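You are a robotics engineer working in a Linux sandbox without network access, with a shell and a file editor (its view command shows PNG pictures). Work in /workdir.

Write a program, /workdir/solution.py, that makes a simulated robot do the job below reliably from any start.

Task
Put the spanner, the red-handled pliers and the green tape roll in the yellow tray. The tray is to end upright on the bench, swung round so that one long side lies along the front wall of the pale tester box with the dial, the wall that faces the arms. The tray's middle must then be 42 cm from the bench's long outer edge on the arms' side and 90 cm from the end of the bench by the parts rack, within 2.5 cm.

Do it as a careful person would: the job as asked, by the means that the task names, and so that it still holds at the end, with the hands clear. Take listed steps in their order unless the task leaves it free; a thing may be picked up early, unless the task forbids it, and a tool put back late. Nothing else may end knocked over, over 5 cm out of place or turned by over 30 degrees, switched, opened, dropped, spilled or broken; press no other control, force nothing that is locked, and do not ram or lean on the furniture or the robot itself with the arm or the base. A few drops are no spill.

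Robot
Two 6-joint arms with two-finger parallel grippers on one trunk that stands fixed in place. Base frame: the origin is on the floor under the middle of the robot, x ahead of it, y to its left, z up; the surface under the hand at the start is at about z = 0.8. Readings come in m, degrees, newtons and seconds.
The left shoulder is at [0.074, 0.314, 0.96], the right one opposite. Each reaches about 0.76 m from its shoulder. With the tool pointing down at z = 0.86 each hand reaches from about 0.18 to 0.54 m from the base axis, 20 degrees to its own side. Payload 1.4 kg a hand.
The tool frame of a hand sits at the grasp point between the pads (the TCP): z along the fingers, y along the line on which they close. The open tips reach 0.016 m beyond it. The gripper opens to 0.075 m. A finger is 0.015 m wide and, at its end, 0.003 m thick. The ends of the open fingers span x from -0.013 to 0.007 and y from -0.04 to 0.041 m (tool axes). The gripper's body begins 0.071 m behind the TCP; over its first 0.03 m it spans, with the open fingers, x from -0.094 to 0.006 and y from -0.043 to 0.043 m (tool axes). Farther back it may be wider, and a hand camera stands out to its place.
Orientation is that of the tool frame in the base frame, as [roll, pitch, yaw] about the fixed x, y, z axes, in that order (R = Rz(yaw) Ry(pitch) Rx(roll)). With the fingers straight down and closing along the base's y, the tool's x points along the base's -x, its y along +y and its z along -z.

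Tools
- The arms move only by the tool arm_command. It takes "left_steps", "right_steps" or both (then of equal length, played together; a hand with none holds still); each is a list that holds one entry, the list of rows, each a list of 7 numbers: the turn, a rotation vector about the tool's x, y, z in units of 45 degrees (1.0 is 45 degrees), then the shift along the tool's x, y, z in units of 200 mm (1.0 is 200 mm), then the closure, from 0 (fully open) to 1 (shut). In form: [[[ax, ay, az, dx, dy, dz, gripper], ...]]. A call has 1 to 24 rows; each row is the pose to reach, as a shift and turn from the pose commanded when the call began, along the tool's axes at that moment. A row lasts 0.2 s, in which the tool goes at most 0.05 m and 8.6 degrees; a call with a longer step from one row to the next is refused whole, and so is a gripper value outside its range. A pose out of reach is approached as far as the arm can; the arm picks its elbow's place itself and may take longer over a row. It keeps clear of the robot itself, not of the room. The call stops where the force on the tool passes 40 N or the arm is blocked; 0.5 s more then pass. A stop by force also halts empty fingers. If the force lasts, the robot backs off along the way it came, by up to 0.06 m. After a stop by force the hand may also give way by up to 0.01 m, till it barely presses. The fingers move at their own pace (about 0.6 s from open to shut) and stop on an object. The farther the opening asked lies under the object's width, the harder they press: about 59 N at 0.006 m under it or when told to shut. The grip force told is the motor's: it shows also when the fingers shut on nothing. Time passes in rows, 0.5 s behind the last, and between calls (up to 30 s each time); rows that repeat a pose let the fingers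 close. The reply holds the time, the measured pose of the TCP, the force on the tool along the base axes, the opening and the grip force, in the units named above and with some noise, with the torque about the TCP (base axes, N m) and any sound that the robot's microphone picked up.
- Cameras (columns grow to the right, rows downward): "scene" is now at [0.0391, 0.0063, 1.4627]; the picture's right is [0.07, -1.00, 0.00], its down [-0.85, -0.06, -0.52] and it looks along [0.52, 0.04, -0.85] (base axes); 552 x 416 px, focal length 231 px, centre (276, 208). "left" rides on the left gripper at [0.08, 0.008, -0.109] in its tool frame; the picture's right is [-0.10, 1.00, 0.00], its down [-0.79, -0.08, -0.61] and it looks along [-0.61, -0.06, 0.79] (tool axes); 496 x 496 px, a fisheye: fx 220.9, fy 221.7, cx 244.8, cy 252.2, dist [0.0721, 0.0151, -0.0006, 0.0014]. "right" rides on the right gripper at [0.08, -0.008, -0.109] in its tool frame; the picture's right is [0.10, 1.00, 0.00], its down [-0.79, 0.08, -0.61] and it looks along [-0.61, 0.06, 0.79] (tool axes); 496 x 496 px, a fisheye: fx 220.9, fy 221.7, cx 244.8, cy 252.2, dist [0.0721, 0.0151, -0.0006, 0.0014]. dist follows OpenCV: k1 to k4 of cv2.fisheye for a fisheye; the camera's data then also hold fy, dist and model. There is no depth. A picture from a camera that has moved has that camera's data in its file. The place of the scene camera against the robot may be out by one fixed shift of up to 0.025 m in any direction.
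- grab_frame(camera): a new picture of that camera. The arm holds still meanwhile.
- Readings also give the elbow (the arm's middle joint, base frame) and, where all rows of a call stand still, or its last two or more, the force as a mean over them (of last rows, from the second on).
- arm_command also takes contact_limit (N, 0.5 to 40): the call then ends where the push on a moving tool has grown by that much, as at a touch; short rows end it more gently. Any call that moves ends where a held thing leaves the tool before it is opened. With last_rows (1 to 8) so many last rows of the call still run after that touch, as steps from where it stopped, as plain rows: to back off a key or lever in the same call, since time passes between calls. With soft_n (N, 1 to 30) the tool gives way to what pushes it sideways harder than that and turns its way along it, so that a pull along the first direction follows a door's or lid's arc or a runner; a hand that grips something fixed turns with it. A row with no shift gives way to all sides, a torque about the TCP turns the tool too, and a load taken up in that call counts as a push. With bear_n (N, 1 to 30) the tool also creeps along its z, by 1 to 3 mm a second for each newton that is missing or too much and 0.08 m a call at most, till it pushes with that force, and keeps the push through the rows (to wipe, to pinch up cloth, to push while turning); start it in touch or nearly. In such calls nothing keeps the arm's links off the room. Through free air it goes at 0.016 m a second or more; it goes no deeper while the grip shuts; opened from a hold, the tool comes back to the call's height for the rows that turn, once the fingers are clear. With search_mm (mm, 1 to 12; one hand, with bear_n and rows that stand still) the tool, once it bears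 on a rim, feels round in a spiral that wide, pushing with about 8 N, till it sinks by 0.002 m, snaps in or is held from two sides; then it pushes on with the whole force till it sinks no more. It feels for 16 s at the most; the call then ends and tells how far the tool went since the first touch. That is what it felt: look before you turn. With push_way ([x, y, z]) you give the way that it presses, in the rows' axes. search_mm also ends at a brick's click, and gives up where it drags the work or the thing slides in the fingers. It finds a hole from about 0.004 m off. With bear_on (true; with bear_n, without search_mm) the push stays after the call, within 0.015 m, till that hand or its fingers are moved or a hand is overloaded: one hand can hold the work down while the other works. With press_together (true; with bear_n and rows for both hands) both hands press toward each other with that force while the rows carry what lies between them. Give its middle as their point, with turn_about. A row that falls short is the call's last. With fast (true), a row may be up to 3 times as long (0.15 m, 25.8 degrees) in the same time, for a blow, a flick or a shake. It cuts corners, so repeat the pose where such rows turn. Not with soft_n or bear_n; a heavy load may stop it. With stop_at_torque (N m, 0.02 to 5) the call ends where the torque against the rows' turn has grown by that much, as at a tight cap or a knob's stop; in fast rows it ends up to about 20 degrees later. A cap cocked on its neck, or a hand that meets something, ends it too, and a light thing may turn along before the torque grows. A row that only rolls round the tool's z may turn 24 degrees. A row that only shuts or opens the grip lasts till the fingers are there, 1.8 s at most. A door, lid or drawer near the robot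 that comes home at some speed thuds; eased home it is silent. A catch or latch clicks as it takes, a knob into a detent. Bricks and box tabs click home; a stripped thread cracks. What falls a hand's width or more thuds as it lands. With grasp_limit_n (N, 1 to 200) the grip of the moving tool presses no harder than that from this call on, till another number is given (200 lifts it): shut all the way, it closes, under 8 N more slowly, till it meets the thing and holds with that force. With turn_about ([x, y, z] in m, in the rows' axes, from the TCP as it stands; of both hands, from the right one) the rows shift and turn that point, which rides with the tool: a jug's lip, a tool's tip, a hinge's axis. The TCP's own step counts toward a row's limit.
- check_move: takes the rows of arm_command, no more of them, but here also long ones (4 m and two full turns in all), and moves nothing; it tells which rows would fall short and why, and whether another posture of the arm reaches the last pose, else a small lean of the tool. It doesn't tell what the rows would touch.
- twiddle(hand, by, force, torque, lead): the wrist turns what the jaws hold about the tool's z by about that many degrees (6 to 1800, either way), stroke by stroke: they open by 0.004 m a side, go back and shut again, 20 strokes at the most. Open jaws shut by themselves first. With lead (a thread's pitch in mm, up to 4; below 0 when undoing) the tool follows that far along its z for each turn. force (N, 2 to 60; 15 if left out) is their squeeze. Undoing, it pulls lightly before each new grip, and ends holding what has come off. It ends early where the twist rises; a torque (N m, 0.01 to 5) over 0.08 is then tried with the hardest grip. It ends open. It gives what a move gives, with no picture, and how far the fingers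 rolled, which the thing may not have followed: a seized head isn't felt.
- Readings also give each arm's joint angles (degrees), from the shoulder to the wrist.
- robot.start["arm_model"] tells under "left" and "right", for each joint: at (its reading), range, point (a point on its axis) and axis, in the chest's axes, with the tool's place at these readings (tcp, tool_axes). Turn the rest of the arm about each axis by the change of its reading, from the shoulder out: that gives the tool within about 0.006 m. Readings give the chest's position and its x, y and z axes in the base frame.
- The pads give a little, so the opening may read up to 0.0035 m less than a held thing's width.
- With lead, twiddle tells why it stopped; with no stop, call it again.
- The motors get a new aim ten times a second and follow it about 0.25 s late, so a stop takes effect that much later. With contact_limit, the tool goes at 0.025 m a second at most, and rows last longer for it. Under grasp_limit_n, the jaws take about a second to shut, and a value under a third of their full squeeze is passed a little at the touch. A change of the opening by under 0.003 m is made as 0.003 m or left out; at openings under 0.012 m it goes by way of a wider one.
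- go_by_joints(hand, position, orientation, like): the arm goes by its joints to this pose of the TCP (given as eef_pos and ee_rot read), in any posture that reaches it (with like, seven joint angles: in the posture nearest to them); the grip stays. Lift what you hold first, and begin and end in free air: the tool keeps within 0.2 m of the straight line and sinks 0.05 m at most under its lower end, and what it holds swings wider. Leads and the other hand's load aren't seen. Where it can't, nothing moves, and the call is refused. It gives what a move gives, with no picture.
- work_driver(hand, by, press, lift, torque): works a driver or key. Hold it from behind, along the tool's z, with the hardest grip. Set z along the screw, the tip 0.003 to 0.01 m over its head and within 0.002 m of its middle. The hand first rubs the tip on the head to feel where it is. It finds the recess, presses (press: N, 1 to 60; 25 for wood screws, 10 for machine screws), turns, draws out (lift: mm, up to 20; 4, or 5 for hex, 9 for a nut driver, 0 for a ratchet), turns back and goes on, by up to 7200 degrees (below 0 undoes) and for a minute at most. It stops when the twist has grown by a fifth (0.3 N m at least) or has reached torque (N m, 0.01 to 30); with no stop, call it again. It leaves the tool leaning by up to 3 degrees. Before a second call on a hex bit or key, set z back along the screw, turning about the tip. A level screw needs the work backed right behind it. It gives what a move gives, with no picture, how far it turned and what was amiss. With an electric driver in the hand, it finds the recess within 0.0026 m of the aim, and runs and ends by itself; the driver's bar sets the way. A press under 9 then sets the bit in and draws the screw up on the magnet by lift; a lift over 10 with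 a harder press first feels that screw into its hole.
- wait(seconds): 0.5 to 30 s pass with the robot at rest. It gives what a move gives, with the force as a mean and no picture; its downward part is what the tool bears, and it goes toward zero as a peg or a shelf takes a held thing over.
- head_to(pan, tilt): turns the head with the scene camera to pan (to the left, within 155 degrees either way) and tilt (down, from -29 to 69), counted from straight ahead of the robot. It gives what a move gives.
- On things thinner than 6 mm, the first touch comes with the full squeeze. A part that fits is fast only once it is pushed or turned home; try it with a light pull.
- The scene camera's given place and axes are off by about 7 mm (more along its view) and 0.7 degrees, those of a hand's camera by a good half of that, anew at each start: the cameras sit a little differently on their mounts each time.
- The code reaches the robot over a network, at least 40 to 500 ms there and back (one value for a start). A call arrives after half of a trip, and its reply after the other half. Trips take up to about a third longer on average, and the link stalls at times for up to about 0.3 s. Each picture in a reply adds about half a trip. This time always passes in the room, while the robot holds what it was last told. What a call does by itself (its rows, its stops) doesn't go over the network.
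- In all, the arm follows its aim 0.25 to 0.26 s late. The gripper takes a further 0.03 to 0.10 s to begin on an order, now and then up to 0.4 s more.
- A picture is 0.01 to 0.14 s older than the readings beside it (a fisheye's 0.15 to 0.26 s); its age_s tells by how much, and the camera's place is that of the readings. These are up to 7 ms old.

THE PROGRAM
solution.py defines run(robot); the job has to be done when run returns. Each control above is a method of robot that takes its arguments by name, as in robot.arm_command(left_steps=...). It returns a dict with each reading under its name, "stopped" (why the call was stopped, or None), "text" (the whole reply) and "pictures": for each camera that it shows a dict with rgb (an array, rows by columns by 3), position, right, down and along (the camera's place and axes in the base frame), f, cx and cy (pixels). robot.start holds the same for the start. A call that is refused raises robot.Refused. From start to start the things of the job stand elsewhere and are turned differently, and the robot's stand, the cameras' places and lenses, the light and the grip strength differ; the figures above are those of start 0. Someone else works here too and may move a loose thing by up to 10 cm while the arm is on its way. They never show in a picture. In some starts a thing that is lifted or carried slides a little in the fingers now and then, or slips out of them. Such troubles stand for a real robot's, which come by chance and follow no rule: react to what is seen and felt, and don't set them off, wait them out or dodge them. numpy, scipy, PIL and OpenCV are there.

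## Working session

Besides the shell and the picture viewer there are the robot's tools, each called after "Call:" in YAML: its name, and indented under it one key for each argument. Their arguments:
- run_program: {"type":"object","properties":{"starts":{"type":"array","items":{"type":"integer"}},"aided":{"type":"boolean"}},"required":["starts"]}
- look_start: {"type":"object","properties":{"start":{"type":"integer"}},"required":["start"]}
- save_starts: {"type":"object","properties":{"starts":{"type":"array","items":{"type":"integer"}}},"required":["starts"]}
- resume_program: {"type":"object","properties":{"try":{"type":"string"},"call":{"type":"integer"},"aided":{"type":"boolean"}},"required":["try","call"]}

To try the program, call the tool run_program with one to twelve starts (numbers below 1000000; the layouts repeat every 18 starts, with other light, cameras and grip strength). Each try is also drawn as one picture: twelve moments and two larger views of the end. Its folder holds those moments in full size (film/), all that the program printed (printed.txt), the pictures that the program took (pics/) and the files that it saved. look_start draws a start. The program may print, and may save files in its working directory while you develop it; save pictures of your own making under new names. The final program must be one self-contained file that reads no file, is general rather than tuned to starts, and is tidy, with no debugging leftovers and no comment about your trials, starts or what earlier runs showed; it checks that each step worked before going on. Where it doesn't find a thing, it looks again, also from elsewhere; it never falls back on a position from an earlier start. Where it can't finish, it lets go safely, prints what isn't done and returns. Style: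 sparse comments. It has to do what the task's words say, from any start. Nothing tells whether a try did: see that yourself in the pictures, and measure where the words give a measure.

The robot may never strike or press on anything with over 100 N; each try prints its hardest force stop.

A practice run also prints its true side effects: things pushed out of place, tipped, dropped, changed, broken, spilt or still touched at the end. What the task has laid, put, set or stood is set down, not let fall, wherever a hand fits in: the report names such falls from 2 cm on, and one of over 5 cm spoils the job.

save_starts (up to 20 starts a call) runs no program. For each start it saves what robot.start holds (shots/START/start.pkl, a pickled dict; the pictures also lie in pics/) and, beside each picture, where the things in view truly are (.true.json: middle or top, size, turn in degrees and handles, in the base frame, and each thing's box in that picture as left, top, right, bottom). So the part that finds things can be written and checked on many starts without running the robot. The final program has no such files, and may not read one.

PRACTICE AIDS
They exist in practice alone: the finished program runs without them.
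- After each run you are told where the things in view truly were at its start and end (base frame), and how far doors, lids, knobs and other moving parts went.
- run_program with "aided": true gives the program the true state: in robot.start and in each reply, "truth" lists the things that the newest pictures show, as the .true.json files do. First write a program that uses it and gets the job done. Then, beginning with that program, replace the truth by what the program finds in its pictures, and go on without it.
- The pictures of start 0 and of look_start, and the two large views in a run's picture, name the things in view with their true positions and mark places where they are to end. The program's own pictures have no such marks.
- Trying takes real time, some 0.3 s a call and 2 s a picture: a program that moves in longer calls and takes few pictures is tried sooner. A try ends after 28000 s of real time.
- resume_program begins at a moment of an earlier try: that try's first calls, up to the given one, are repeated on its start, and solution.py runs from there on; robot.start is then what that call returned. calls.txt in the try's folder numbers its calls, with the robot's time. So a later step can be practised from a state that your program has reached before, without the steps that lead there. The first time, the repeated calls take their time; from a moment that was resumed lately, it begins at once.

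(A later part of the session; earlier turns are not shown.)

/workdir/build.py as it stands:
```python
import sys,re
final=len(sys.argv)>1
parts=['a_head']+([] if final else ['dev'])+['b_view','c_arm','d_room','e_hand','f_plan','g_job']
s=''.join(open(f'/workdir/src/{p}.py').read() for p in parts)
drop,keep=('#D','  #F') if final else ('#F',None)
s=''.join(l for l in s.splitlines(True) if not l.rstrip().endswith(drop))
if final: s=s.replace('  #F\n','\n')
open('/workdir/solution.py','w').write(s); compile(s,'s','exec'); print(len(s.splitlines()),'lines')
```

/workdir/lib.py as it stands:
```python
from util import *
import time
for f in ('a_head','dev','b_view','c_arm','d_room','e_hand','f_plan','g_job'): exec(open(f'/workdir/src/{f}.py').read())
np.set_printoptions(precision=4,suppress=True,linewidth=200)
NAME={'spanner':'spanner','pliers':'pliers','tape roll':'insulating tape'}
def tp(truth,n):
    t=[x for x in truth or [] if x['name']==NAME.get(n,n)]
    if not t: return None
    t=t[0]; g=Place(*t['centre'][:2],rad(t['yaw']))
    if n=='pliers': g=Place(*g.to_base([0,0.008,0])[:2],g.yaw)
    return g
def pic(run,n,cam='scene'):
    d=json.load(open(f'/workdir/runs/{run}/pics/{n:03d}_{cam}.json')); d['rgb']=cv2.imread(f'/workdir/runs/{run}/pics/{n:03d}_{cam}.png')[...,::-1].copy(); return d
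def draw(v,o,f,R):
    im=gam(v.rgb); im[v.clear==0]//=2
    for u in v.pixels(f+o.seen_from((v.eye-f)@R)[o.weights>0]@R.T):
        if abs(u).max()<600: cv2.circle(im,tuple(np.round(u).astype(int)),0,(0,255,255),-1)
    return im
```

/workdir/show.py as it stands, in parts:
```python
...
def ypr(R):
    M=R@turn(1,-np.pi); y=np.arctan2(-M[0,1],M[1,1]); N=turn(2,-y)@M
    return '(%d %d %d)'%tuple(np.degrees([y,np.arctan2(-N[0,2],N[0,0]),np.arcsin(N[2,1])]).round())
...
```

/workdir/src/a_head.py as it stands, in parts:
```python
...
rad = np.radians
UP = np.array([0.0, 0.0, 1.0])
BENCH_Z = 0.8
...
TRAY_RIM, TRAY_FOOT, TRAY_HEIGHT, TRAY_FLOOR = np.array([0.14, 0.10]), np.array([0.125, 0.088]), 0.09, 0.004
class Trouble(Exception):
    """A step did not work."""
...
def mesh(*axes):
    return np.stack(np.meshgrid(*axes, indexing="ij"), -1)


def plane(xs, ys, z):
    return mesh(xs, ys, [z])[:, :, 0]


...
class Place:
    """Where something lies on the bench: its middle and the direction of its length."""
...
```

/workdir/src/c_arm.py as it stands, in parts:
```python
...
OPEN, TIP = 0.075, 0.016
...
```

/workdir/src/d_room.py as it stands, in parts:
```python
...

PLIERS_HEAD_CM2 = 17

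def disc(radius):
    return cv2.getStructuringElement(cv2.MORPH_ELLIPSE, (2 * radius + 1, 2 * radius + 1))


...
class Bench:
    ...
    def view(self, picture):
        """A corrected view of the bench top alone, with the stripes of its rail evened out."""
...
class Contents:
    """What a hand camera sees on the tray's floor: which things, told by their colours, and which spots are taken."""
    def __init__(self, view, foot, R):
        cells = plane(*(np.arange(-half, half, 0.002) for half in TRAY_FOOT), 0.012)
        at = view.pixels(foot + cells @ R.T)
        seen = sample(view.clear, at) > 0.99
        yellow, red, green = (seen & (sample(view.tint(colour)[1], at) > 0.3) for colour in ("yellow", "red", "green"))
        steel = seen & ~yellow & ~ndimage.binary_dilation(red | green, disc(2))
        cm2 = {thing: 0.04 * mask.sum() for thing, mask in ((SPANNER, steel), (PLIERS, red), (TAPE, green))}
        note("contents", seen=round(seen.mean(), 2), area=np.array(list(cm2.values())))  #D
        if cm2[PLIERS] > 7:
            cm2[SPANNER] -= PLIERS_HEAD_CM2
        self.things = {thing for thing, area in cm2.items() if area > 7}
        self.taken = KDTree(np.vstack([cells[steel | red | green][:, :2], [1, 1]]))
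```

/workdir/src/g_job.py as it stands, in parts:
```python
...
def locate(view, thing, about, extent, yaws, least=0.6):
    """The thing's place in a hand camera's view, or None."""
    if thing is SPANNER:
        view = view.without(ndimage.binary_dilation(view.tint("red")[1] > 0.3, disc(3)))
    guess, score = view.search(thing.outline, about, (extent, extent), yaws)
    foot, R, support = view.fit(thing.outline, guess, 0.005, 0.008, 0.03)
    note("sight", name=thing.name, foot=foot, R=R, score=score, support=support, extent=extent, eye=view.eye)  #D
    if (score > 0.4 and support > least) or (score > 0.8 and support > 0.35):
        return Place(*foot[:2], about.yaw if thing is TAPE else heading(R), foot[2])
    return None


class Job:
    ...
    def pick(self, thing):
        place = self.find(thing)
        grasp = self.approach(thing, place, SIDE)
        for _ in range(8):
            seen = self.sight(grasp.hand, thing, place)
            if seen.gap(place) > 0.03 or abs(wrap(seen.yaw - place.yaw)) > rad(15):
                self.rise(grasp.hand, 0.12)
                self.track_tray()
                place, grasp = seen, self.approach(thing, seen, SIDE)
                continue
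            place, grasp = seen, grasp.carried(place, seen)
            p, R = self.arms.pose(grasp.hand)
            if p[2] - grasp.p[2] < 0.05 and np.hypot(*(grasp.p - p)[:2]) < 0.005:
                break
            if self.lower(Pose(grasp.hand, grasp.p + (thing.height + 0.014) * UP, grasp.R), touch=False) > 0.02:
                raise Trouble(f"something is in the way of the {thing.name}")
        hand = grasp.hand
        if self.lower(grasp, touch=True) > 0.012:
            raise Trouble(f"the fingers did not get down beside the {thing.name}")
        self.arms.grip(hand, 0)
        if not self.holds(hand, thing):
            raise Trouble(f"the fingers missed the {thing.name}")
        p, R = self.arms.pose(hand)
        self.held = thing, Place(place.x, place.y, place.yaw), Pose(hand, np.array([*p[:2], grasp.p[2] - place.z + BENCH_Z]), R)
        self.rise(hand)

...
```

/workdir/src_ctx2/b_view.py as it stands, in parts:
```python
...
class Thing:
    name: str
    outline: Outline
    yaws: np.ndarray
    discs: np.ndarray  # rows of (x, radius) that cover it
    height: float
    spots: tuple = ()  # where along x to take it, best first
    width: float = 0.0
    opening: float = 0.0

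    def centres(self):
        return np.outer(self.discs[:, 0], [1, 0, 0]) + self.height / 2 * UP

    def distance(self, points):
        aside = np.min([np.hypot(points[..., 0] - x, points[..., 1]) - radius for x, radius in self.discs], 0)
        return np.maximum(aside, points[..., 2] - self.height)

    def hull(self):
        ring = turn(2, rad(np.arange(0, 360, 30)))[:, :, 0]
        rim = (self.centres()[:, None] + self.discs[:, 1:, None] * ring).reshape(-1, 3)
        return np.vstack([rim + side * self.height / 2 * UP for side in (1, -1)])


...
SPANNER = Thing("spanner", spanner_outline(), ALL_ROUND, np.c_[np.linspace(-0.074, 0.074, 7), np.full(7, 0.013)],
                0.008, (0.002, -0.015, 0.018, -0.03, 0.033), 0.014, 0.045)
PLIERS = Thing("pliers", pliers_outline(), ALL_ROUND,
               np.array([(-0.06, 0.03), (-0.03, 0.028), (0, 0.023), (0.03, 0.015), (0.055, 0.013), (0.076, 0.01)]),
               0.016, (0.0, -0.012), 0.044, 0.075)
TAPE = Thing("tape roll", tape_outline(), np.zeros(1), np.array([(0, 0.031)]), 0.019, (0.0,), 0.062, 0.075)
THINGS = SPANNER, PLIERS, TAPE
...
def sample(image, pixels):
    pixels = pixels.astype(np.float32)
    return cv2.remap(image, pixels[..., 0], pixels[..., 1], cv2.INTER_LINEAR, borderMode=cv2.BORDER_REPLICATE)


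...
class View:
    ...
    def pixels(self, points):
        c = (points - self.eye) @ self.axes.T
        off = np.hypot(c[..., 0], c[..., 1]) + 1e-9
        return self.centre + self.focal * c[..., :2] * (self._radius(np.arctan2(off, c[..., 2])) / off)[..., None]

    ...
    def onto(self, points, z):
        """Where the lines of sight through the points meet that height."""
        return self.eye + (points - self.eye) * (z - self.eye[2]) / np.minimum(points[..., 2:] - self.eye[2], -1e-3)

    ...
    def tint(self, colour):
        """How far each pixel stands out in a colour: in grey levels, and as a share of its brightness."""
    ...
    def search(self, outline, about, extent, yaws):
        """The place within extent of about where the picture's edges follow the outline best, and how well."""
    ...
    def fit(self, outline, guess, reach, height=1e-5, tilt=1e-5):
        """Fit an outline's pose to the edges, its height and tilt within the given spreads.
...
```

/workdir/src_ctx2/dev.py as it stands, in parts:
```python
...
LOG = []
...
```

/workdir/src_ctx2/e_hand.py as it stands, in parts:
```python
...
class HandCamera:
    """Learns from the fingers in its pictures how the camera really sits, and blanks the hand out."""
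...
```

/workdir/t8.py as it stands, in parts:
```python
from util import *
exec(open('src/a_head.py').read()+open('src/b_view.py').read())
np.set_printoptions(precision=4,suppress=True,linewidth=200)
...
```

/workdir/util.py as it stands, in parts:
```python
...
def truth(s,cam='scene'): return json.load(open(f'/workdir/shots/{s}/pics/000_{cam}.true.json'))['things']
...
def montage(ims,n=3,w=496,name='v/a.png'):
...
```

Call:
run_program:
  starts: [3,16,15,0]
  aided: true

```text
start 3: the simulator could not run this start; take another

start 16: the program ran to its end; ended at 454 s after 192 calls; force stops 0; side effects: none; picture: runs/012_start16/film.png
truly, at the start (base frame, m): spanner middle [0.349, 0.384, 0.804], turned 12.0 degrees; parts tray middle [0.47, 0.07, 0.845], turned -65.0 degrees; pliers middle [0.457, 0.283, 0.808], turned 177.0 degrees; insulating tape middle [0.314, -0.157, 0.809], turned 125.0 degrees; bench end top [0.82, 0.32, 0.8], turned -90.0 degrees; long bolt middle [0.395, -0.302, 0.893], turned -95.0 degrees; long bolt middle [0.387, -0.395, 0.893], turned -95.0 degrees; pump cord middle [0.49, -0.368, 1.02]; tub at the bench end middle [0.54, -0.17, 0.821], turned -90.0 degrees; finished motor middle [0.344, -0.345, 0.875], turned -95.0 degrees; motor cover middle [0.344, -0.345, 0.996], turned -95.0 degrees; long bolt middle [0.363, -0.425, 0.893], turned -82.0 degrees; long bolt middle [0.573, 0.253, 0.898], turned -90.0 degrees; long bolt middle [0.573, 0.347, 0.898], turned -90.0 degrees; long bolt middle [0.302, -0.294, 0.893], turned -95.0 degrees; long bolt middle [0.294, -0.387, 0.893], turned -95.0 degrees
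truly, at the end (base frame, m): spanner middle [0.636, 0.068, 0.808], turned -77.0 degrees; parts tray middle [0.647, 0.059, 0.845], turned -90.0 degrees; pliers middle [0.457, 0.283, 0.808], turned 177.0 degrees; insulating tape middle [0.673, 0.096, 0.813], turned 174.0 degrees; bench end top [0.82, 0.32, 0.8], turned -90.0 degrees; motor cover middle [0.323, -0.478, 0.996], turned -82.0 degrees; long bolt middle [0.27, -0.438, 0.893], turned -82.0 degrees; motor cover middle [0.344, -0.345, 0.996], turned -95.0 degrees; long bolt middle [0.294, -0.387, 0.893], turned -95.0 degrees; long bolt middle [0.283, -0.531, 0.893], turned -82.0 degrees; long bolt middle [0.271, -0.554, 0.893], turned -93.0 degrees; long bolt middle [0.302, -0.294, 0.893], turned -95.0 degrees; motor cover middle [0.315, -0.603, 0.996], turned -93.0 degrees; long bolt middle [0.363, -0.425, 0.893], turned -82.0 degrees; finished motor middle [0.323, -0.478, 0.875], turned -82.0 degrees; finished motor middle [0.344, -0.345, 0.875], turned -95.0 degrees
truly, parts that move: tester switch turns from 0 (shut) to 44 (open) degrees: -0 at the start, -0 to -0 on the way, -0 at the end; test button slides from 0 (shut) to 4 (open) mm: -0 at the start, -0 to -0 on the way, -0 at the end
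Setback: the hand camera does not show the pliers.
Setback: the hand camera does not show the pliers.
Setback: the hand camera does not show the pliers.
Setback: the hand camera does not show the pliers.
Setback: the hand camera does not show the pliers.
Not done: putting the pliers in the tray.

start 15: the program ran to its end; ended at 315 s after 135 calls; force stops 0; side effects: none; picture: runs/012_start15/film.png
truly, at the start (base frame, m): spanner middle [0.389, 0.394, 0.804], turned -7.0 degrees; parts tray middle [0.52, 0.02, 0.845], turned -65.0 degrees; pliers middle [0.506, 0.307, 0.808], turned -1.0 degrees; insulating tape middle [0.396, -0.28, 0.809], turned 57.0 degrees; bench end top [0.87, 0.27, 0.8], turned -90.0 degrees; long bolt middle [0.418, -0.347, 0.893], turned -86.0 degrees; tub at the bench end middle [0.59, -0.22, 0.821], turned -90.0 degrees; finished motor middle [0.375, -0.397, 0.875], turned -86.0 degrees; pump cord middle [0.525, -0.402, 1.021]; long bolt middle [0.325, -0.354, 0.893], turned -86.0 degrees; motor cover middle [0.375, -0.397, 0.996], turned -86.0 degrees; long bolt middle [0.623, 0.297, 0.898], turned -90.0 degrees; long bolt middle [0.623, 0.203, 0.898], turned -90.0 degrees; long bolt middle [0.32, -0.488, 0.893], turned -82.0 degrees; finished motor middle [0.373, -0.528, 0.875], turned -82.0 degrees; motor cover middle [0.373, -0.528, 0.996], turned -82.0 degrees
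truly, at the end (base frame, m): spanner middle [0.695, 0.016, 0.808], turned -102.0 degrees; parts tray middle [0.696, 0.009, 0.845], turned -90.0 degrees; pliers middle [0.701, -0.02, 0.816], turned -57.0 degrees; insulating tape middle [0.733, 0.029, 0.824], turned -58.0 degrees; motor cover middle [0.375, -0.397, 0.996], turned -86.0 degrees; long bolt middle [0.32, -0.488, 0.893], turned -82.0 degrees; long bolt middle [0.332, -0.447, 0.893], turned -86.0 degrees; long bolt middle [0.325, -0.354, 0.893], turned -86.0 degrees; motor cover middle [0.373, -0.528, 0.996], turned -82.0 degrees; long bolt middle [0.333, -0.581, 0.893], turned -82.0 degrees; long bolt middle [0.321, -0.604, 0.893], turned -93.0 degrees; finished motor middle [0.375, -0.397, 0.875], turned -86.0 degrees; long bolt middle [0.413, -0.475, 0.893], turned -82.0 degrees; finished motor middle [0.373, -0.528, 0.875], turned -82.0 degrees; motor cover middle [0.365, -0.653, 0.996], turned -93.0 degrees; long bolt middle [0.418, -0.347, 0.893], turned -86.0 degrees
truly, parts that move: test button slides from 0 (shut) to 4 (open) mm: -0 at the start, -0 to -0 on the way, -0 at the end

start 0: the program ran to its end; ended at 430 s after 188 calls; force stops 0; side effects: none; picture: runs/012_start0/film.png
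truly, at the start (base frame, m): spanner middle [0.414, 0.453, 0.804], turned -80.0 degrees; parts tray middle [0.52, 0.02, 0.845], turned -65.0 degrees; pliers middle [0.374, 0.277, 0.808], turned 3.0 degrees; insulating tape middle [0.399, -0.208, 0.809], turned -28.0 degrees; bench end top [0.87, 0.27, 0.8], turned -90.0 degrees; long bolt middle [0.418, -0.347, 0.893], turned -86.0 degrees; tub at the bench end middle [0.59, -0.22, 0.821], turned -90.0 degrees; finished motor middle [0.375, -0.397, 0.875], turned -86.0 degrees; pump cord middle [0.525, -0.402, 1.021]; long bolt middle [0.325, -0.354, 0.893], turned -86.0 degrees; motor cover middle [0.375, -0.397, 0.996], turned -86.0 degrees; long bolt middle [0.32, -0.488, 0.893], turned -82.0 degrees; finished motor middle [0.373, -0.528, 0.875], turned -82.0 degrees; motor cover middle [0.373, -0.528, 0.996], turned -82.0 degrees; screw tub middle [0.611, -0.558, 0.817], turned -90.0 degrees; pump cord middle [0.554, -0.567, 0.987]
truly, at the end (base frame, m): spanner middle [0.68, 0.025, 0.808], turned -119.0 degrees; parts tray middle [0.695, 0.006, 0.845], turned -90.0 degrees; pliers middle [0.704, -0.014, 0.814], turned -70.0 degrees; insulating tape middle [0.664, -0.04, 0.818], turned -36.0 degrees; motor cover middle [0.375, -0.397, 0.996], turned -86.0 degrees; long bolt middle [0.332, -0.447, 0.893], turned -86.0 degrees; long bolt middle [0.32, -0.488, 0.893], turned -82.0 degrees; long bolt middle [0.325, -0.354, 0.893], turned -86.0 degrees; motor cover middle [0.373, -0.528, 0.996], turned -82.0 degrees; long bolt middle [0.333, -0.581, 0.893], turned -82.0 degrees; finished motor middle [0.375, -0.397, 0.875], turned -86.0 degrees; long bolt middle [0.321, -0.604, 0.893], turned -93.0 degrees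; long bolt middle [0.413, -0.475, 0.893], turned -82.0 degrees; finished motor middle [0.373, -0.528, 0.875], turned -82.0 degrees; long bolt middle [0.418, -0.347, 0.893], turned -86.0 degrees; motor cover middle [0.365, -0.653, 0.996], turned -93.0 degrees
truly, parts that move: tester switch turns from 0 (shut) to 44 (open) degrees: -0 at the start, -0 to -0 on the way, -0 at the end; test button slides from 0 (shut) to 4 (open) mm: -0 at the start, -0 to -0 on the way, -0 at the end
Setback: the fingers did not get down beside the spanner.
```

```bash
cd /workdir && python3 show.py 012_start16 0 9999 q | grep -vE "^[0-9]+ (slide|scene)" | cut -c1-150 | head -50; echo; python3 show.py 012_start0 20 50
```

```text
18 contents seen=1.0 area=[0.000 0.000 0.000]
19 align shift=[0.017 0.017 -0.001] raw=[0.007 0.023 -0.003]
25 GRASP left [0.356 0.388 0.816] (12 0 0) c0.0
29 sight#5 spanner [0.343 0.378 0.796] 9 s0.79 q0.93 e0.03 true [0.349 0.384] 12
34 sight#6 spanner [0.351 0.380 0.792] 9 s0.76 q0.89 e0.03 true [0.349 0.384] 12
37 sight#7 spanner [0.350 0.380 0.794] 9 s0.75 q0.85 e0.03 true [0.349 0.384] 12
43 RELEASE left [0.460 0.077 0.820] (-55 0 0) c0.0
58 contents seen=1.0 area=[19.080 0.000 0.000]
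65 GRASP left [0.460 0.281 0.818] (-4 40 -7) c10.3
69 sight#11 pliers [0.454 0.276 0.787] 175 s0.78 q0.84 e0.03 true [0.457 0.275] 177
74 sight#12 pliers [0.462 0.273 0.788] 174 s0.70 q0.47 e0.03 true [0.457 0.275] 177
75 sight#12 pliers [0.462 0.273 0.788] 174 s0.70 q0.44 e0.14 true [0.457 0.275] 177
76 trouble text=the hand camera does not show the pliers
87 contents seen=1.0 area=[18.560 0.000 0.000]
90 sight#15 pliers [0.448 0.276 0.789] 173 s0.85 q0.92 e0.26 true [0.457 0.275] 177
91 GRASP left [0.440 0.278 0.818] (-7 40 -7) c8.1
95 sight#16 pliers [0.455 0.277 0.785] 175 s0.77 q0.86 e0.03 true [0.457 0.275] 177
100 sight#17 pliers [0.464 0.273 0.787] 175 s0.68 q0.42 e0.03 true [0.457 0.275] 177
101 sight#17 pliers [0.459 0.273 0.789] 175 s0.69 q0.49 e0.14 true [0.457 0.275] 177
102 trouble text=the hand camera does not show the pliers
113 contents seen=1.0 area=[19.040 0.000 0.000]
116 sight#20 pliers [0.446 0.276 0.792] 174 s0.85 q0.92 e0.26 true [0.457 0.275] 177
117 GRASP left [0.438 0.278 0.818] (-6 40 -7) c7.8
121 sight#21 pliers [0.455 0.277 0.786] 175 s0.78 q0.88 e0.03 true [0.457 0.275] 177
126 sight#22 pliers [0.467 0.274 0.787] 175 s0.68 q0.42 e0.03 true [0.457 0.275] 177
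127 sight#22 pliers [0.467 0.274 0.787] 175 s0.69 q0.42 e0.14 true [0.457 0.275] 177
128 trouble text=the hand camera does not show the pliers
139 contents seen=1.0 area=[18.640 0.000 0.000]
142 sight#25 pliers [0.448 0.276 0.790] 174 s0.86 q0.92 e0.26 true [0.457 0.275] 177
143 GRASP left [0.440 0.277 0.818] (-6 40 -7) c8.2
147 sight#26 pliers [0.454 0.278 0.787] 174 s0.78 q0.87 e0.03 true [0.457 0.275] 177
152 sight#27 pliers [0.464 0.276 0.788] 174 s0.69 q0.50 e0.03 true [0.457 0.275] 177
153 sight#27 pliers [0.462 0.276 0.787] 173 s0.69 q0.43 e0.14 true [0.457 0.275] 177
154 trouble text=the hand camera does not show the pliers
165 contents seen=1.0 area=[18.640 0.000 0.000]
168 sight#30 pliers [0.447 0.276 0.790] 174 s0.85 q0.92 e0.26 true [0.457 0.275] 177
169 GRASP left [0.440 0.278 0.818] (-6 40 -7) c8.0
173 sight#31 pliers [0.454 0.277 0.787] 174 s0.77 q0.88 e0.03 true [0.457 0.275] 177
178 sight#32 pliers [0.480 0.274 0.784] 173 s0.71 q0.44 e0.03 true [0.457 0.275] 177
179 sight#32 pliers [0.466 0.273 0.787] 175 s0.70 q0.45 e0.14 true [0.457 0.275] 177
180 trouble text=the hand camera does not show the pliers
187 GRASP left [0.318 -0.152 0.818] (-165 -10 0) c1.3
192 sight#34 tape roll [0.322 -0.144 0.800] 4 s0.98 q1.00 e0.03 true [0.314 -0.157] 125
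197 sight#35 tape roll [0.321 -0.148 0.800] -2 s0.98 q1.00 e0.03 true [0.314 -0.157] 125
203 RELEASE left [0.477 0.122 0.822] (-91 -10 0) c0.5
218 contents seen=1.0 area=[19.320 0.000 13.800]
225 WALLGRIP right [0.499 -0.061 0.866] (25 40 9) c0.0

20 shot#4 scene
21 tray [0.526 0.032 0.800] 115 s0.97 q1.00 true [0.520 0.020] -65
22 scene tape roll [0.406 -0.196] 0 s0.95
23 scene pliers [0.378 0.294] 4 s0.90
24 scene spanner [0.420 0.464] -80 s0.65
25 GRASP left [0.421 0.460 0.816] (100 0 0) c0.6
26 63s l n3 [0.116 0.449 1.067] (70 23 0) w0.0451 F[1, 0, 0]   
27 66s l n14 [0.420 0.459 0.929] (99 0 0) w0.0451 F[-7, -4, -2]   
28 shot#5 left
29 sight#5 spanner [0.405 0.437 0.795] -82 s0.59 q0.86 e0.03 true [0.414 0.453] -80
30 shot#6 scene
31 tray [0.526 0.032 0.800] -65 s0.97 q1.00 true [0.520 0.020] -65
32 GRASP left [0.405 0.433 0.811] (98 0 0) c0.6
33 73s l n3 [0.420 0.459 0.929] (99 0 0) w0.0451 F[-4, -2, -1]   
34 74s l n3 [0.409 0.435 0.917] (98 0 0) w0.0451 F[4, 2, 1]   
35 shot#7 left
36 sight#7 spanner [0.406 0.440 0.792] -82 s0.80 q0.87 e0.03 true [0.414 0.453] -80
37 80s l n14 [0.408 0.437 0.881] (98 1 -1) w0.0451 F[2, 1, 2] B  
38 83s l n14 [0.406 0.436 0.838] (98 0 0) w0.0451 F[0, 0, 2] B  
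39 84s l n3 [0.406 0.436 0.829] (98 0 0) w0.0451 F[-1, -2, 1]   
40 shot#8 left
41 sight#8 spanner [0.390 0.460 0.794] -91 s0.27 q0.27 e0.03 true [0.481 0.384] -79
42 sight#8 spanner [0.484 0.378 0.783] -81 s0.64 q0.61 e0.14 true [0.481 0.384] -79
43 90s l n7 [0.403 0.434 0.909] (98 -1 2) w0.0451 F[0, 0, -2]   
44 shot#9 scene
45 tray [0.526 0.032 0.800] -65 s0.97 q1.00 true [0.520 0.020] -65
46 GRASP left [0.484 0.374 0.799] (99 0 0) c0.7
47 94s l n3 [0.403 0.434 0.909] (98 -1 2) w0.0451 F[-1, 0, -2]   
48 96s l n5 [0.485 0.378 0.918] (98 0 -1) w0.0451 F[-9, -2, -3]   
49 shot#10 left
```

```bash
cd /workdir && python3 show.py 012_start0 50 75; cat > sights.py <<'E'
from show import *
def sights(run,idx,n=4,w=400):
    L=log(run); ims=[]
    for i,e in enumerate(L):
        if e['tag']=='shot': s=e
        if i in idx:
            if e['tag']=='shot': ims.append(gam(np.asarray(e['pic']['rgb']),0.8)); continue
            nw=s['now']; h=s['cam']
            v=HandCamera().view(s['pic'],np.array(nw[h+'_eef_pos']),Rotation.from_euler('xyz',nw[h+'_ee_rot'],degrees=True).as_matrix(),nw[h+'_width']); v.eye=e['eye']
            ims.append(draw(v,[t for t in THINGS if t.name==e['name']][0].outline,e['foot'],e['R']))
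    montage(ims,min(n,len(ims)),w)
if __name__=='__main__': sights(sys.argv[1],[int(a) for a in sys.argv[2:]],3,496)
E
python3 sights.py 012_start16 69 74 178
```

```text
50 sight#10 spanner [0.468 0.385 0.781] -81 s0.73 q0.80 e0.03 true [0.481 0.384] -79
51 101s l n14 [0.470 0.378 0.874] (99 0 0) w0.0451 F[4, 2, 0] B  
52 105s l n14 [0.471 0.382 0.836] (99 0 -1) w0.0451 F[0, 0, 1] B  
53 106s l n4 [0.468 0.382 0.819] (99 0 0) w0.0451 F[-4, 0, 2]   
54 shot#11 left
55 sight#11 spanner [0.479 0.398 0.781] -81 s0.70 q0.80 e0.03 true [0.481 0.384] -79
56 110s l n4 [0.478 0.393 0.816] (99 0 0) w0.0451 F[-5, -2, 1]   
57 shot#12 left
58 sight#12 spanner [0.479 0.394 0.786] -81 s0.68 q0.79 e0.03 true [0.481 0.384] -79
59 114s l n4 [0.478 0.392 0.814] (99 0 0) w0.0451 F[1, 1, 4] B  
60 trouble text=the fingers did not get down beside the spanner
61 116s l n9 [0.478 0.391 0.922] (99 0 1) w0.0451 F[-1, 0, -2]   
62 118s l n3 [0.477 0.391 0.942] (99 0 1) w0.0451 F[0, 0, -2]   
63 122s l n17 [0.116 0.451 1.082] (70 24 -1) w0.0451 F[1, 1, 2]   
64 shot#13 scene
65 tray [0.526 0.032 0.800] 115 s0.97 q1.00 true [0.520 0.020] -65
66 scene tape roll [0.406 -0.196] 0 s0.95
67 scene pliers [0.378 0.294] 4 s0.89
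68 scene spanner [0.486 0.394] -80 s0.68
69 141s l n24 [0.323 0.141 1.093] (-30 23 0) w0.0451 F[-5, 1, -5]   
70 144s l n9 [0.485 0.049 1.004] (-30 24 0) w0.0451 F[-9, 4, -3]   
71 shot#14 left
72 tray [0.507 0.043 0.790] -66 s0.55 q0.85 true [0.520 0.020] -65
73 contents seen=0.96 area=[0.000 0.000 0.000]
74 GRASP left [0.487 0.390 0.816] (100 0 0) c0.7
```

View /workdir/v/a.png

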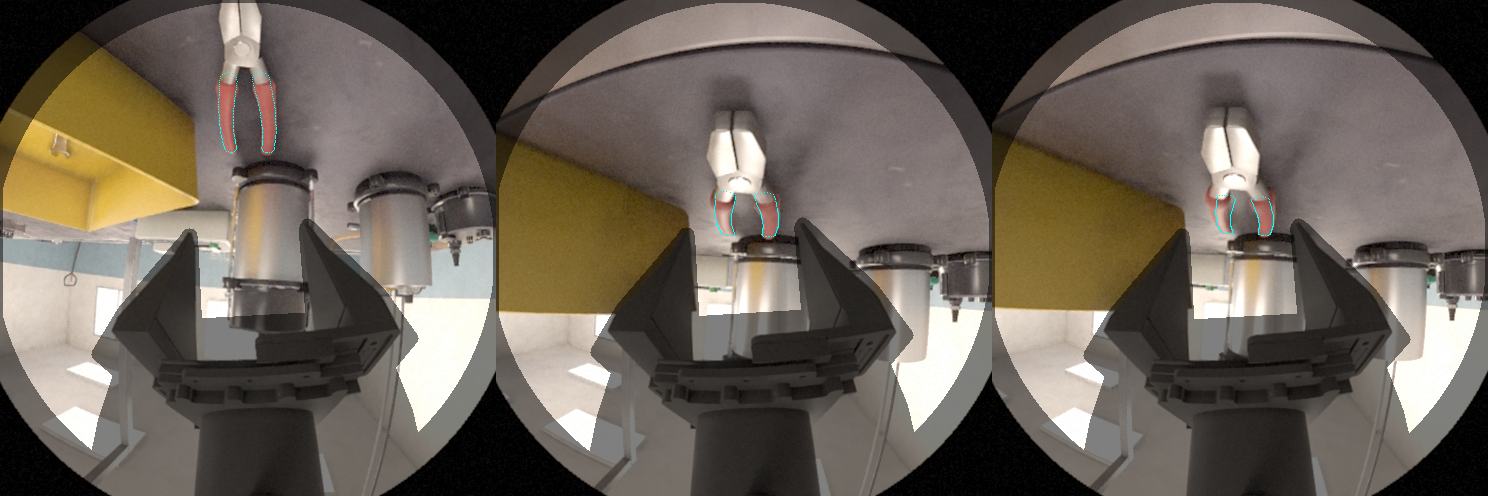

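```bash
cd /workdir && python3 - <<'E'
from show import *
for s in LAY:
    print(s,[(t['name'][:7],t['size']) for t in truth(s) if t['name'] in('spanner','pliers','insulating tape','parts tray')])
for run in ('011_start2','012_start0','012_start15','012_start16'):
    L=log(run); print(run); last=None
    for i,e in enumerate(L):
        if e['tag']=='shot': s=e
        if e['tag']=='sight' and e['support']>0.6:
            nw=s['now']; h=s['cam']; R=Rotation.from_euler('xyz',nw[h+'_ee_rot'],degrees=True).as_matrix()
            last=e; o='%d %s %s z%.3f tcp%.3f shift%s'%(i,e['name'][:4],h[0],e['foot'][2],nw[h+'_eef_pos'][2],((e['eye']-s['pic']['position'])@R*1e3).round())
        if e['tag']=='move' and last and max(e['now']['left_grip_force'],e['now']['right_grip_force'])>20:
            nw=e['now']; R=Rotation.from_euler('xyz',nw[h+'_ee_rot'],degrees=True).as_matrix()
            tips = mesh([0.005, -0.013], np.array([-0.5, 0.5]) * 0.04, [TIP]).reshape(-1, 3)
            print('  ',o,'-> tips z %.3f'%((tips@R.T)[:,2].min()+nw[h+'_eef_pos'][2]),ypr(R)); last=None
E
python3 sights.py 012_start0 36 50 58
```

```text
0 [('spanner', [0.174, 0.03, 0.009]), ('parts t', [0.28, 0.2, 0.09]), ('pliers', [0.173, 0.04, 0.016]), ('insulat', [0.062, 0.062, 0.019])]
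1 [('spanner', [0.174, 0.03, 0.009]), ('parts t', [0.28, 0.2, 0.09]), ('pliers', [0.173, 0.04, 0.016]), ('insulat', [0.062, 0.062, 0.019])]
2 [('spanner', [0.174, 0.03, 0.009]), ('parts t', [0.28, 0.2, 0.09]), ('pliers', [0.173, 0.04, 0.016]), ('insulat', [0.062, 0.062, 0.019])]
6 [('spanner', [0.174, 0.03, 0.009]), ('parts t', [0.28, 0.2, 0.09]), ('pliers', [0.173, 0.04, 0.016]), ('insulat', [0.062, 0.062, 0.019])]
8 [('spanner', [0.174, 0.03, 0.009]), ('parts t', [0.28, 0.2, 0.09]), ('pliers', [0.173, 0.04, 0.016]), ('insulat', [0.062, 0.062, 0.019])]
9 [('spanner', [0.174, 0.03, 0.009]), ('parts t', [0.28, 0.2, 0.09]), ('pliers', [0.173, 0.04, 0.016]), ('insulat', [0.062, 0.062, 0.019])]
10 [('spanner', [0.174, 0.03, 0.009]), ('parts t', [0.28, 0.2, 0.09]), ('pliers', [0.173, 0.04, 0.016]), ('insulat', [0.062, 0.062, 0.019])]
12 [('spanner', [0.174, 0.03, 0.009]), ('parts t', [0.28, 0.2, 0.09]), ('pliers', [0.173, 0.04, 0.016]), ('insulat', [0.062, 0.062, 0.019])]
13 [('spanner', [0.174, 0.03, 0.009]), ('parts t', [0.28, 0.2, 0.09]), ('pliers', [0.173, 0.04, 0.016]), ('insulat', [0.062, 0.062, 0.019])]
14 [('spanner', [0.174, 0.03, 0.009]), ('parts t', [0.28, 0.2, 0.09]), ('pliers', [0.173, 0.04, 0.016]), ('insulat', [0.062, 0.062, 0.019])]
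15 [('spanner', [0.174, 0.03, 0.009]), ('parts t', [0.28, 0.2, 0.09]), ('pliers', [0.173, 0.04, 0.016]), ('insulat', [0.062, 0.062, 0.019])]
16 [('spanner', [0.174, 0.03, 0.009]), ('parts t', [0.28, 0.2, 0.09]), ('pliers', [0.173, 0.04, 0.016]), ('insulat', [0.062, 0.062, 0.019])]
17 [('spanner', [0.174, 0.03, 0.009]), ('parts t', [0.28, 0.2, 0.09]), ('pliers', [0.173, 0.04, 0.016]), ('insulat', [0.062, 0.062, 0.019])]
011_start2
   33 span l z0.799 tcp0.837 shift[-7. -1.  2.] -> tips z 0.797 (-38 8 -3)
   71 plie l z0.800 tcp0.842 shift[-6. -1.  1.] -> tips z 0.796 (-4 16 0)
   127 tape r z0.793 tcp0.839 shift[-2.  2.  3.] -> tips z 0.793 (15 42 0)
012_start0
   90 span l z0.792 tcp0.828 shift[-5.  5.  7.] -> tips z 0.796 (98 -1 1)
   133 plie l z0.793 tcp0.839 shift[-5.  5.  6.] -> tips z 0.789 (3 25 0)
   170 tape r z0.801 tcp0.850 shift[-1.  2. -3.] -> tips z 0.800 (15 16 0)
012_start15
   34 span l z0.796 tcp0.836 shift[ 2. -3. -4.] -> tips z 0.799 (-4 1 1)
   71 plie l z0.805 tcp0.854 shift[ 2. -2. -4.] -> tips z 0.805 (2 32 -7)
   108 tape r z0.803 tcp0.854 shift[-1.  0. -7.] -> tips z 0.799 (30 -10 1)
012_start16
   37 span l z0.794 tcp0.828 shift[-0. -2.  2.] -> tips z 0.800 (9 0 0)
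   197 tape l z0.800 tcp0.851 shift[ 1. -2.  1.] -> tips z 0.801 (-165 -10 0)
```

View /workdir/v/a.png

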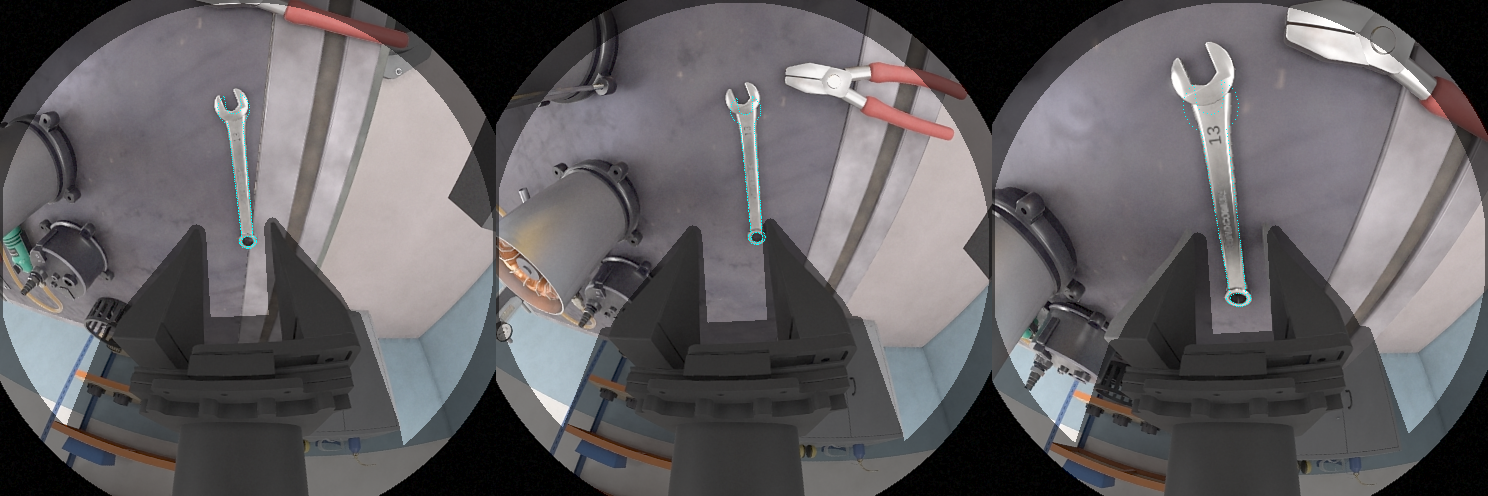

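```bash
cd /workdir && python3 - <<'E'
def sub(path,a,b,cnt=1):
    s=open(path).read(); assert s.count(a)>=1,(path,a); open(path,'w').write(s.replace(a,b,cnt))
p='src/g_job.py'
sub(p,'''    guess, score = view.search(thing.outline, about, (extent, extent), yaws)
    foot, R, support = view.fit(thing.outline, guess, 0.005, 0.008, 0.03)
''','''    rough, _ = view.search(thing.outline, Place(*view.onto(about.foot, BENCH_Z)[:2]), (extent, extent), yaws)
    guess, score = max((view.search(thing.outline, Place(*view.onto(rough.foot, z)[:2], z=z), (0.02, 0.02), rough.yaw + rad([-3, 0, 3]))
                        for z in BENCH_Z + np.arange(-0.012, 0.013, 0.004)), key=lambda found: found[1])
    foot, R, support = view.fit(thing.outline, guess, 0.005, 0.004, 0.03)
''')
sub(p,'(score > 0.8 and support > 0.35)','(thing is not SPANNER and score > 0.65 and support > 0.35)')
sub(p,'if p[2] - grasp.p[2] < 0.05 and','if p[2] - grasp.p[2] < thing.hover + 0.02 and')
sub(p,'grasp.p + (thing.height + 0.014) * UP','grasp.p + thing.hover * UP')
p='src/b_view.py'
sub(p,'''    spots: tuple = ()  # where along x to take it, best first
    width: float = 0.0
    opening: float = 0.0
''','''    spots: tuple  # where along x to take it, best first
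    width: float
    opening: float
    hover: float  # how far over the grasp the last look is taken
''')
sub(p,'0.014, 0.045)','0.014, 0.045, 0.025)')
sub(p,'0.044, 0.075)','0.044, 0.075, 0.055)')
sub(p,'0.062, 0.075)','0.062, 0.075, 0.033)')
E
cat > t22.py <<'E'
from show import *
for run in sys.argv[1:]:
    L=log(run); print(run); done=None
    for i,e in enumerate(L):
        if e['tag']=='shot': s=e
        if e['tag']=='contents': print('   contents',e['area'])
        if e['tag']=='sight' and done is not s:
            done=s
            nw=s['now']; h=s['cam']; R=Rotation.from_euler('xyz',nw[h+'_ee_rot'],degrees=True).as_matrix()
            v=HandCamera().view(s['pic'],np.array(nw[h+'_eef_pos']),R,nw[h+'_width']); v.eye=e['eye']
            th=[t for t in THINGS if t.name==e['name']][0]; g=tp(s['truth'],e['name'])
            LOG.clear(); t0=time.time()
            locate(v,th,g,0.025,g.yaw+rad(np.arange(-12,13,2)) if th is not TAPE else [0]); n=LOG[-1]
            print(i,e['name'][:4],'h%.3f'%nw[h+'_eef_pos'][2],'old',((e['foot']-g.foot)*1e3).round(),'%.2f %.2f'%(e['score'],e['support']),'new',((n['foot']-g.foot)*1e3).round(),'%.2f %.2f'%(n['score'],n['support']))
E
python3 t22.py 012_start0 012_start15 012_start16 | head -60
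```

```text
012_start0
   contents [0. 0. 0.]
29 span h0.929 old [ -9. -16.  -5.] 0.59 0.86 new [ -9. -17.  -2.] 0.79 0.86
36 span h0.917 old [ -8. -13.  -8.] 0.80 0.87 new [ -9. -13.  -8.] 0.78 0.88
41 span h0.829 old [-91.  76.  -6.] 0.27 0.27 new [  2.  -7. -16.] 0.70 0.61
50 span h0.919 old [-13.   1. -19.] 0.73 0.80 new [-11.  -9.  -4.] 0.80 0.82
55 span h0.819 old [ -2.  14. -19.] 0.70 0.80 new [-2. -3. -7.] 0.68 0.56
58 span h0.816 old [ -2.  10. -14.] 0.68 0.79 new [-1. -2. -7.] 0.80 0.76
   contents [0. 0. 0.]
79 span h0.923 old [-11.  -9.  -2.] 0.82 0.84 new [-11.  -9.  -2.] 0.80 0.85
84 span h0.838 old [-3. -5. -9.] 0.78 0.82 new [-3. -5. -9.] 0.80 0.82
87 span h0.828 old [ -3.   0. -10.] 0.80 0.82 new [-3. -3. -6.] 0.85 0.80
90 span h0.828 old [-3. -0. -8.] 0.78 0.82 new [-3. -4. -5.] 0.89 0.82
   contents [20.96  0.    0.  ]
122 plie h0.926 old [-11.   2.  -6.] 0.92 0.94 new [-11.   2.  -7.] 0.96 0.95
127 plie h0.841 old [-2.  2. -8.] 0.95 0.94 new [-2.  2. -8.] 0.95 0.95
130 plie h0.835 old [-1.  2. -7.] 0.96 0.93 new [-1.  2. -7.] 0.95 0.94
133 plie h0.839 old [-2.  2. -7.] 0.96 0.93 new [-2.  2. -7.] 0.95 0.93
   contents [25.44 27.08  0.  ]
165 tape h0.925 old [3. 5. 1.] 0.98 1.00 new [3. 5. 1.] 0.98 1.00
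170 tape h0.850 old [2. 3. 1.] 0.98 1.00 new [2. 3. 1.] 0.98 1.00
   contents [13.92 31.12 14.6 ]
012_start15
   contents [0. 0. 0.]
29 span h0.926 old [ 4.  2. -1.] 0.59 0.82 new [ 4.  2. -1.] 0.63 0.82
34 span h0.836 old [ 1.  3. -4.] 0.63 0.85 new [ 1.  3. -3.] 0.64 0.86
   contents [25.2  0.   0. ]
66 plie h0.926 old [ 9. -2.  5.] 0.91 0.98 new [ 9. -2.  5.] 0.95 0.98
71 plie h0.854 old [8. 0. 5.] 0.88 0.89 new [6. 0. 7.] 0.89 0.92
   contents [29.44 24.76  0.  ]
103 tape h0.934 old [-2.  1.  3.] 0.98 1.00 new [-3.  1.  6.] 0.98 1.00
108 tape h0.854 old [-1.  2.  3.] 0.99 1.00 new [-1.  2.  3.] 0.99 1.00
   contents [26.6  26.48 20.44]
012_start16
   contents [0. 0. 0.]
29 span h0.927 old [-6. -6. -4.] 0.79 0.93 new [-6. -6. -5.] 0.81 0.93
34 span h0.834 old [ 2. -4. -8.] 0.76 0.89 new [ 2. -4. -8.] 0.75 0.86
37 span h0.828 old [ 1. -4. -6.] 0.75 0.85 new [ 1. -4. -7.] 0.77 0.83
   contents [19.08  0.    0.  ]
69 plie h0.928 old [ -3.   1. -13.] 0.78 0.84 new [ -3.   1. -14.] 0.88 0.84
74 plie h0.832 old [  5.  -2. -12.] 0.70 0.47 new [  6.  -2. -12.] 0.69 0.47
   contents [18.56  0.    0.  ]
90 plie h0.998 old [ -9.   1. -11.] 0.85 0.92 new [ -8.   1. -13.] 0.89 0.92
95 plie h0.930 old [ -2.   2. -15.] 0.77 0.86 new [ -1.   2. -15.] 0.87 0.87
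100 plie h0.833 old [  8.  -2. -13.] 0.68 0.42 new [  5.  -2. -12.] 0.68 0.43
   contents [19.04  0.    0.  ]
116 plie h1.002 old [-10.   1.  -8.] 0.85 0.92 new [ -9.   2. -11.] 0.89 0.92
121 plie h0.929 old [ -1.   2. -14.] 0.78 0.88 new [ -1.   2. -15.] 0.86 0.88
126 plie h0.833 old [ 10.  -1. -13.] 0.68 0.42 new [  9.  -1. -13.] 0.67 0.42
   contents [18.64  0.    0.  ]
142 plie h0.997 old [ -9.   1. -10.] 0.86 0.92 new [ -8.   1. -12.] 0.90 0.92
147 plie h0.932 old [ -2.   3. -13.] 0.78 0.87 new [ -2.   3. -14.] 0.85 0.87
152 plie h0.835 old [  7.   1. -12.] 0.69 0.50 new [  4.   1. -12.] 0.67 0.42
   contents [18.64  0.    0.  ]
168 plie h0.998 old [ -9.   1. -10.] 0.85 0.92 new [ -8.   1. -13.] 0.89 0.92
173 plie h0.932 old [ -2.   2. -13.] 0.77 0.88 new [ -2.   2. -14.] 0.87 0.87
178 plie h0.834 old [ 23.  -1. -16.] 0.71 0.44 new [  7.  -1. -12.] 0.68 0.42
192 tape h0.932 old [ 8. 13. -0.] 0.98 1.00 new [ 9. 13.  2.] 0.98 1.00
197 tape h0.851 old [7. 9. 0.] 0.98 1.00 new [7. 9. 0.] 0.98 1.00
   contents [19.32  0.   13.8 ]
```

```bash
cd /workdir && cat > t20.py <<'E'
from show import *
ims=[]
for run in sys.argv[1:]:
  L=log(run); prev=None
  for i,e in enumerate(L):
    if e['tag']=='shot' and e['cam']!='scene': s=e
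    if e['tag']=='contents' and e['area'][0]>0 and (prev is None or abs(e['area']-prev).max()>4):
        prev=e['area']; n=s['now']; h=s['cam']
        v=HandCamera().view(s['pic'],np.array(n[h+'_eef_pos']),Rotation.from_euler('xyz',n[h+'_ee_rot'],degrees=True).as_matrix(),n[h+'_width'])
        foot,R=L[i-1]['foot'],L[i-1]['R']
        cells=plane(np.arange(-0.125,0.126,0.002),np.arange(-0.088,0.089,0.002),0.012)
        at=v.pixels(foot+cells@R.T)
        seen=sample(v.clear,at)>0.99
        y,r,g=(sample(v.tint(c)[1],at) for c in ('yellow','red','green'))
        rgb=sample(v.rgb,at); sat=1-rgb.min(2)/(rgb.max(2)+1)
        red=seen&(r>0.3); green=seen&(g>0.3); steel=seen&(sat<0.72*np.median(sat))&~ndimage.binary_dilation(red|green,disc(2))
        print(run,i,e['area'],np.median(sat).round(2),[float(round(m.sum()*0.04,1)) for m in (steel,red,green)])
        ims+= [rgb.astype('uint8'),(np.dstack([red|steel,green|steel,steel])*255).astype('uint8')]
montage(ims,8,150)
E
python3 t20.py 012_start0 012_start15 012_start16
```

```text
012_start0 111 [20.96  0.    0.  ] 0.76 [26.1, 0.0, 0.0]
012_start0 155 [25.44 27.08  0.  ] 0.74 [33.2, 27.4, 0.0]
012_start0 193 [13.92 31.12 14.6 ] 0.74 [28.1, 31.8, 14.7]
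012_start15 55 [25.2  0.   0. ] 0.73 [29.8, 0.0, 0.0]
012_start15 92 [29.44 24.76  0.  ] 0.73 [35.9, 25.0, 0.0]
012_start15 130 [26.6  26.48 20.44] 0.72 [40.8, 25.8, 19.5]
012_start16 58 [19.08  0.    0.  ] 0.79 [26.8, 0.0, 0.0]
012_start16 218 [19.32  0.   13.8 ] 0.77 [30.0, 0.0, 14.2]
```

View /workdir/v/a.png

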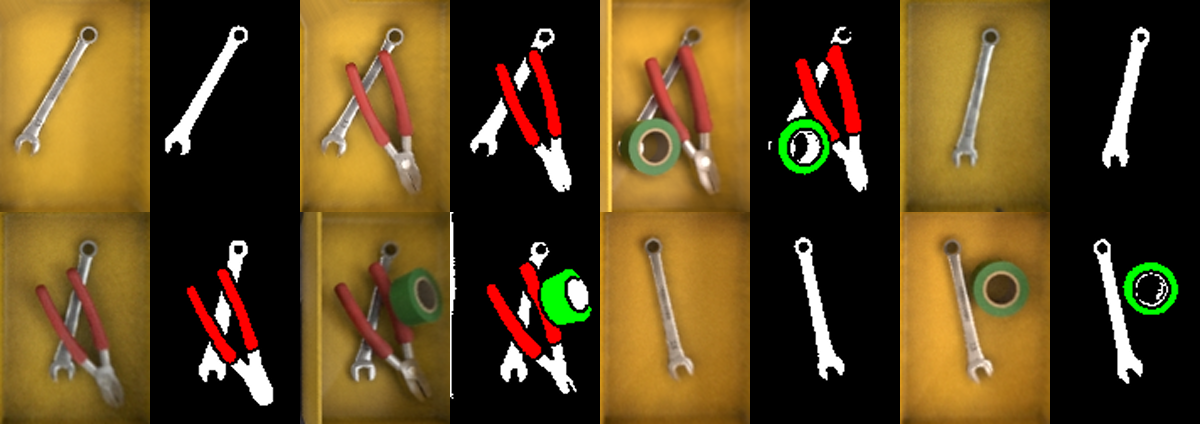

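```bash
cd /workdir && python3 - <<'E'
s=open('src/d_room.py').read()
i=s.index('        cells = plane(*(np.arange(-half'); j=s.index('        cm2 = {')
s=s[:i]+'''        cells = plane(*(np.arange(-half, half, 0.002) for half in TRAY_FOOT), 0.012)
        points = foot + cells @ R.T
        at, at_rim = view.pixels(points), (view.onto(points, foot[2] + TRAY_HEIGHT) - foot) @ R
        seen = (sample(view.clear, at) > 0.99) & np.all(abs(at_rim[..., :2]) < TRAY_RIM - 0.005, -1)
        if seen.mean() < 0.5:
            raise Trouble("the tray's floor is not in sight")
        red, green = (seen & (sample(view.tint(colour)[1], at) > 0.3) for colour in ("red", "green"))
        saturation = sample(1 - view.rgb.min(2) / (view.rgb.max(2) + 1), at)
        steel = seen & (saturation < 0.72 * np.median(saturation[seen]))
        steel &= ~ndimage.binary_fill_holes(ndimage.binary_dilation(green, disc(3))) & ~ndimage.binary_dilation(red, disc(2))
'''+s[j:]
s=s.replace("PLIERS_HEAD_CM2 = 17","PLIERS_HEAD_CM2 = 20")
open('src/d_room.py','w').write(s)
E
python3 - <<'E'
from show import *
for run in ('012_start0','012_start15','012_start16','011_start2'):
  L=log(run); prev=None
  for i,e in enumerate(L):
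    if e['tag']=='shot' and e['cam']!='scene': s=e
    if e['tag']=='contents':
        n=s['now']; h=s['cam']
        v=HandCamera().view(s['pic'],np.array(n[h+'_eef_pos']),Rotation.from_euler('xyz',n[h+'_ee_rot'],degrees=True).as_matrix(),n[h+'_width'])
        c=Contents(v,L[i-1]['foot'],L[i-1]['R']); print(LOG[-1]['seen'],LOG[-1]['area'],[t.name[:4] for t in c.things],end='; ')
  print()
E
python3 build.py
```

```text
0.87 [0. 0. 0.] []; 0.96 [0. 0. 0.] []; 0.98 [25.92  0.    0.  ] ['span']; 0.97 [32.76 27.44  0.  ] ['span', 'plie']; 0.87 [21.2  31.76 14.68] ['plie', 'tape']; 
1.0 [0. 0. 0.] []; 0.99 [29.76  0.    0.  ] ['span']; 1.0 [35.68 25.    0.  ] ['span', 'plie']; 0.87 [32.36 25.76 19.52] ['span', 'plie', 'tape']; 
1.0 [0. 0. 0.] []; 1.0 [26.64  0.    0.  ] ['span']; 1.0 [26.64  0.    0.  ] ['span']; 1.0 [26.6  0.   0. ] ['span']; 1.0 [26.4  0.   0. ] ['span']; 1.0 [26.84  0.    0.  ] ['span']; 1.0 [26.96  0.   14.24] ['span', 'tape']; 

1159 lines
```

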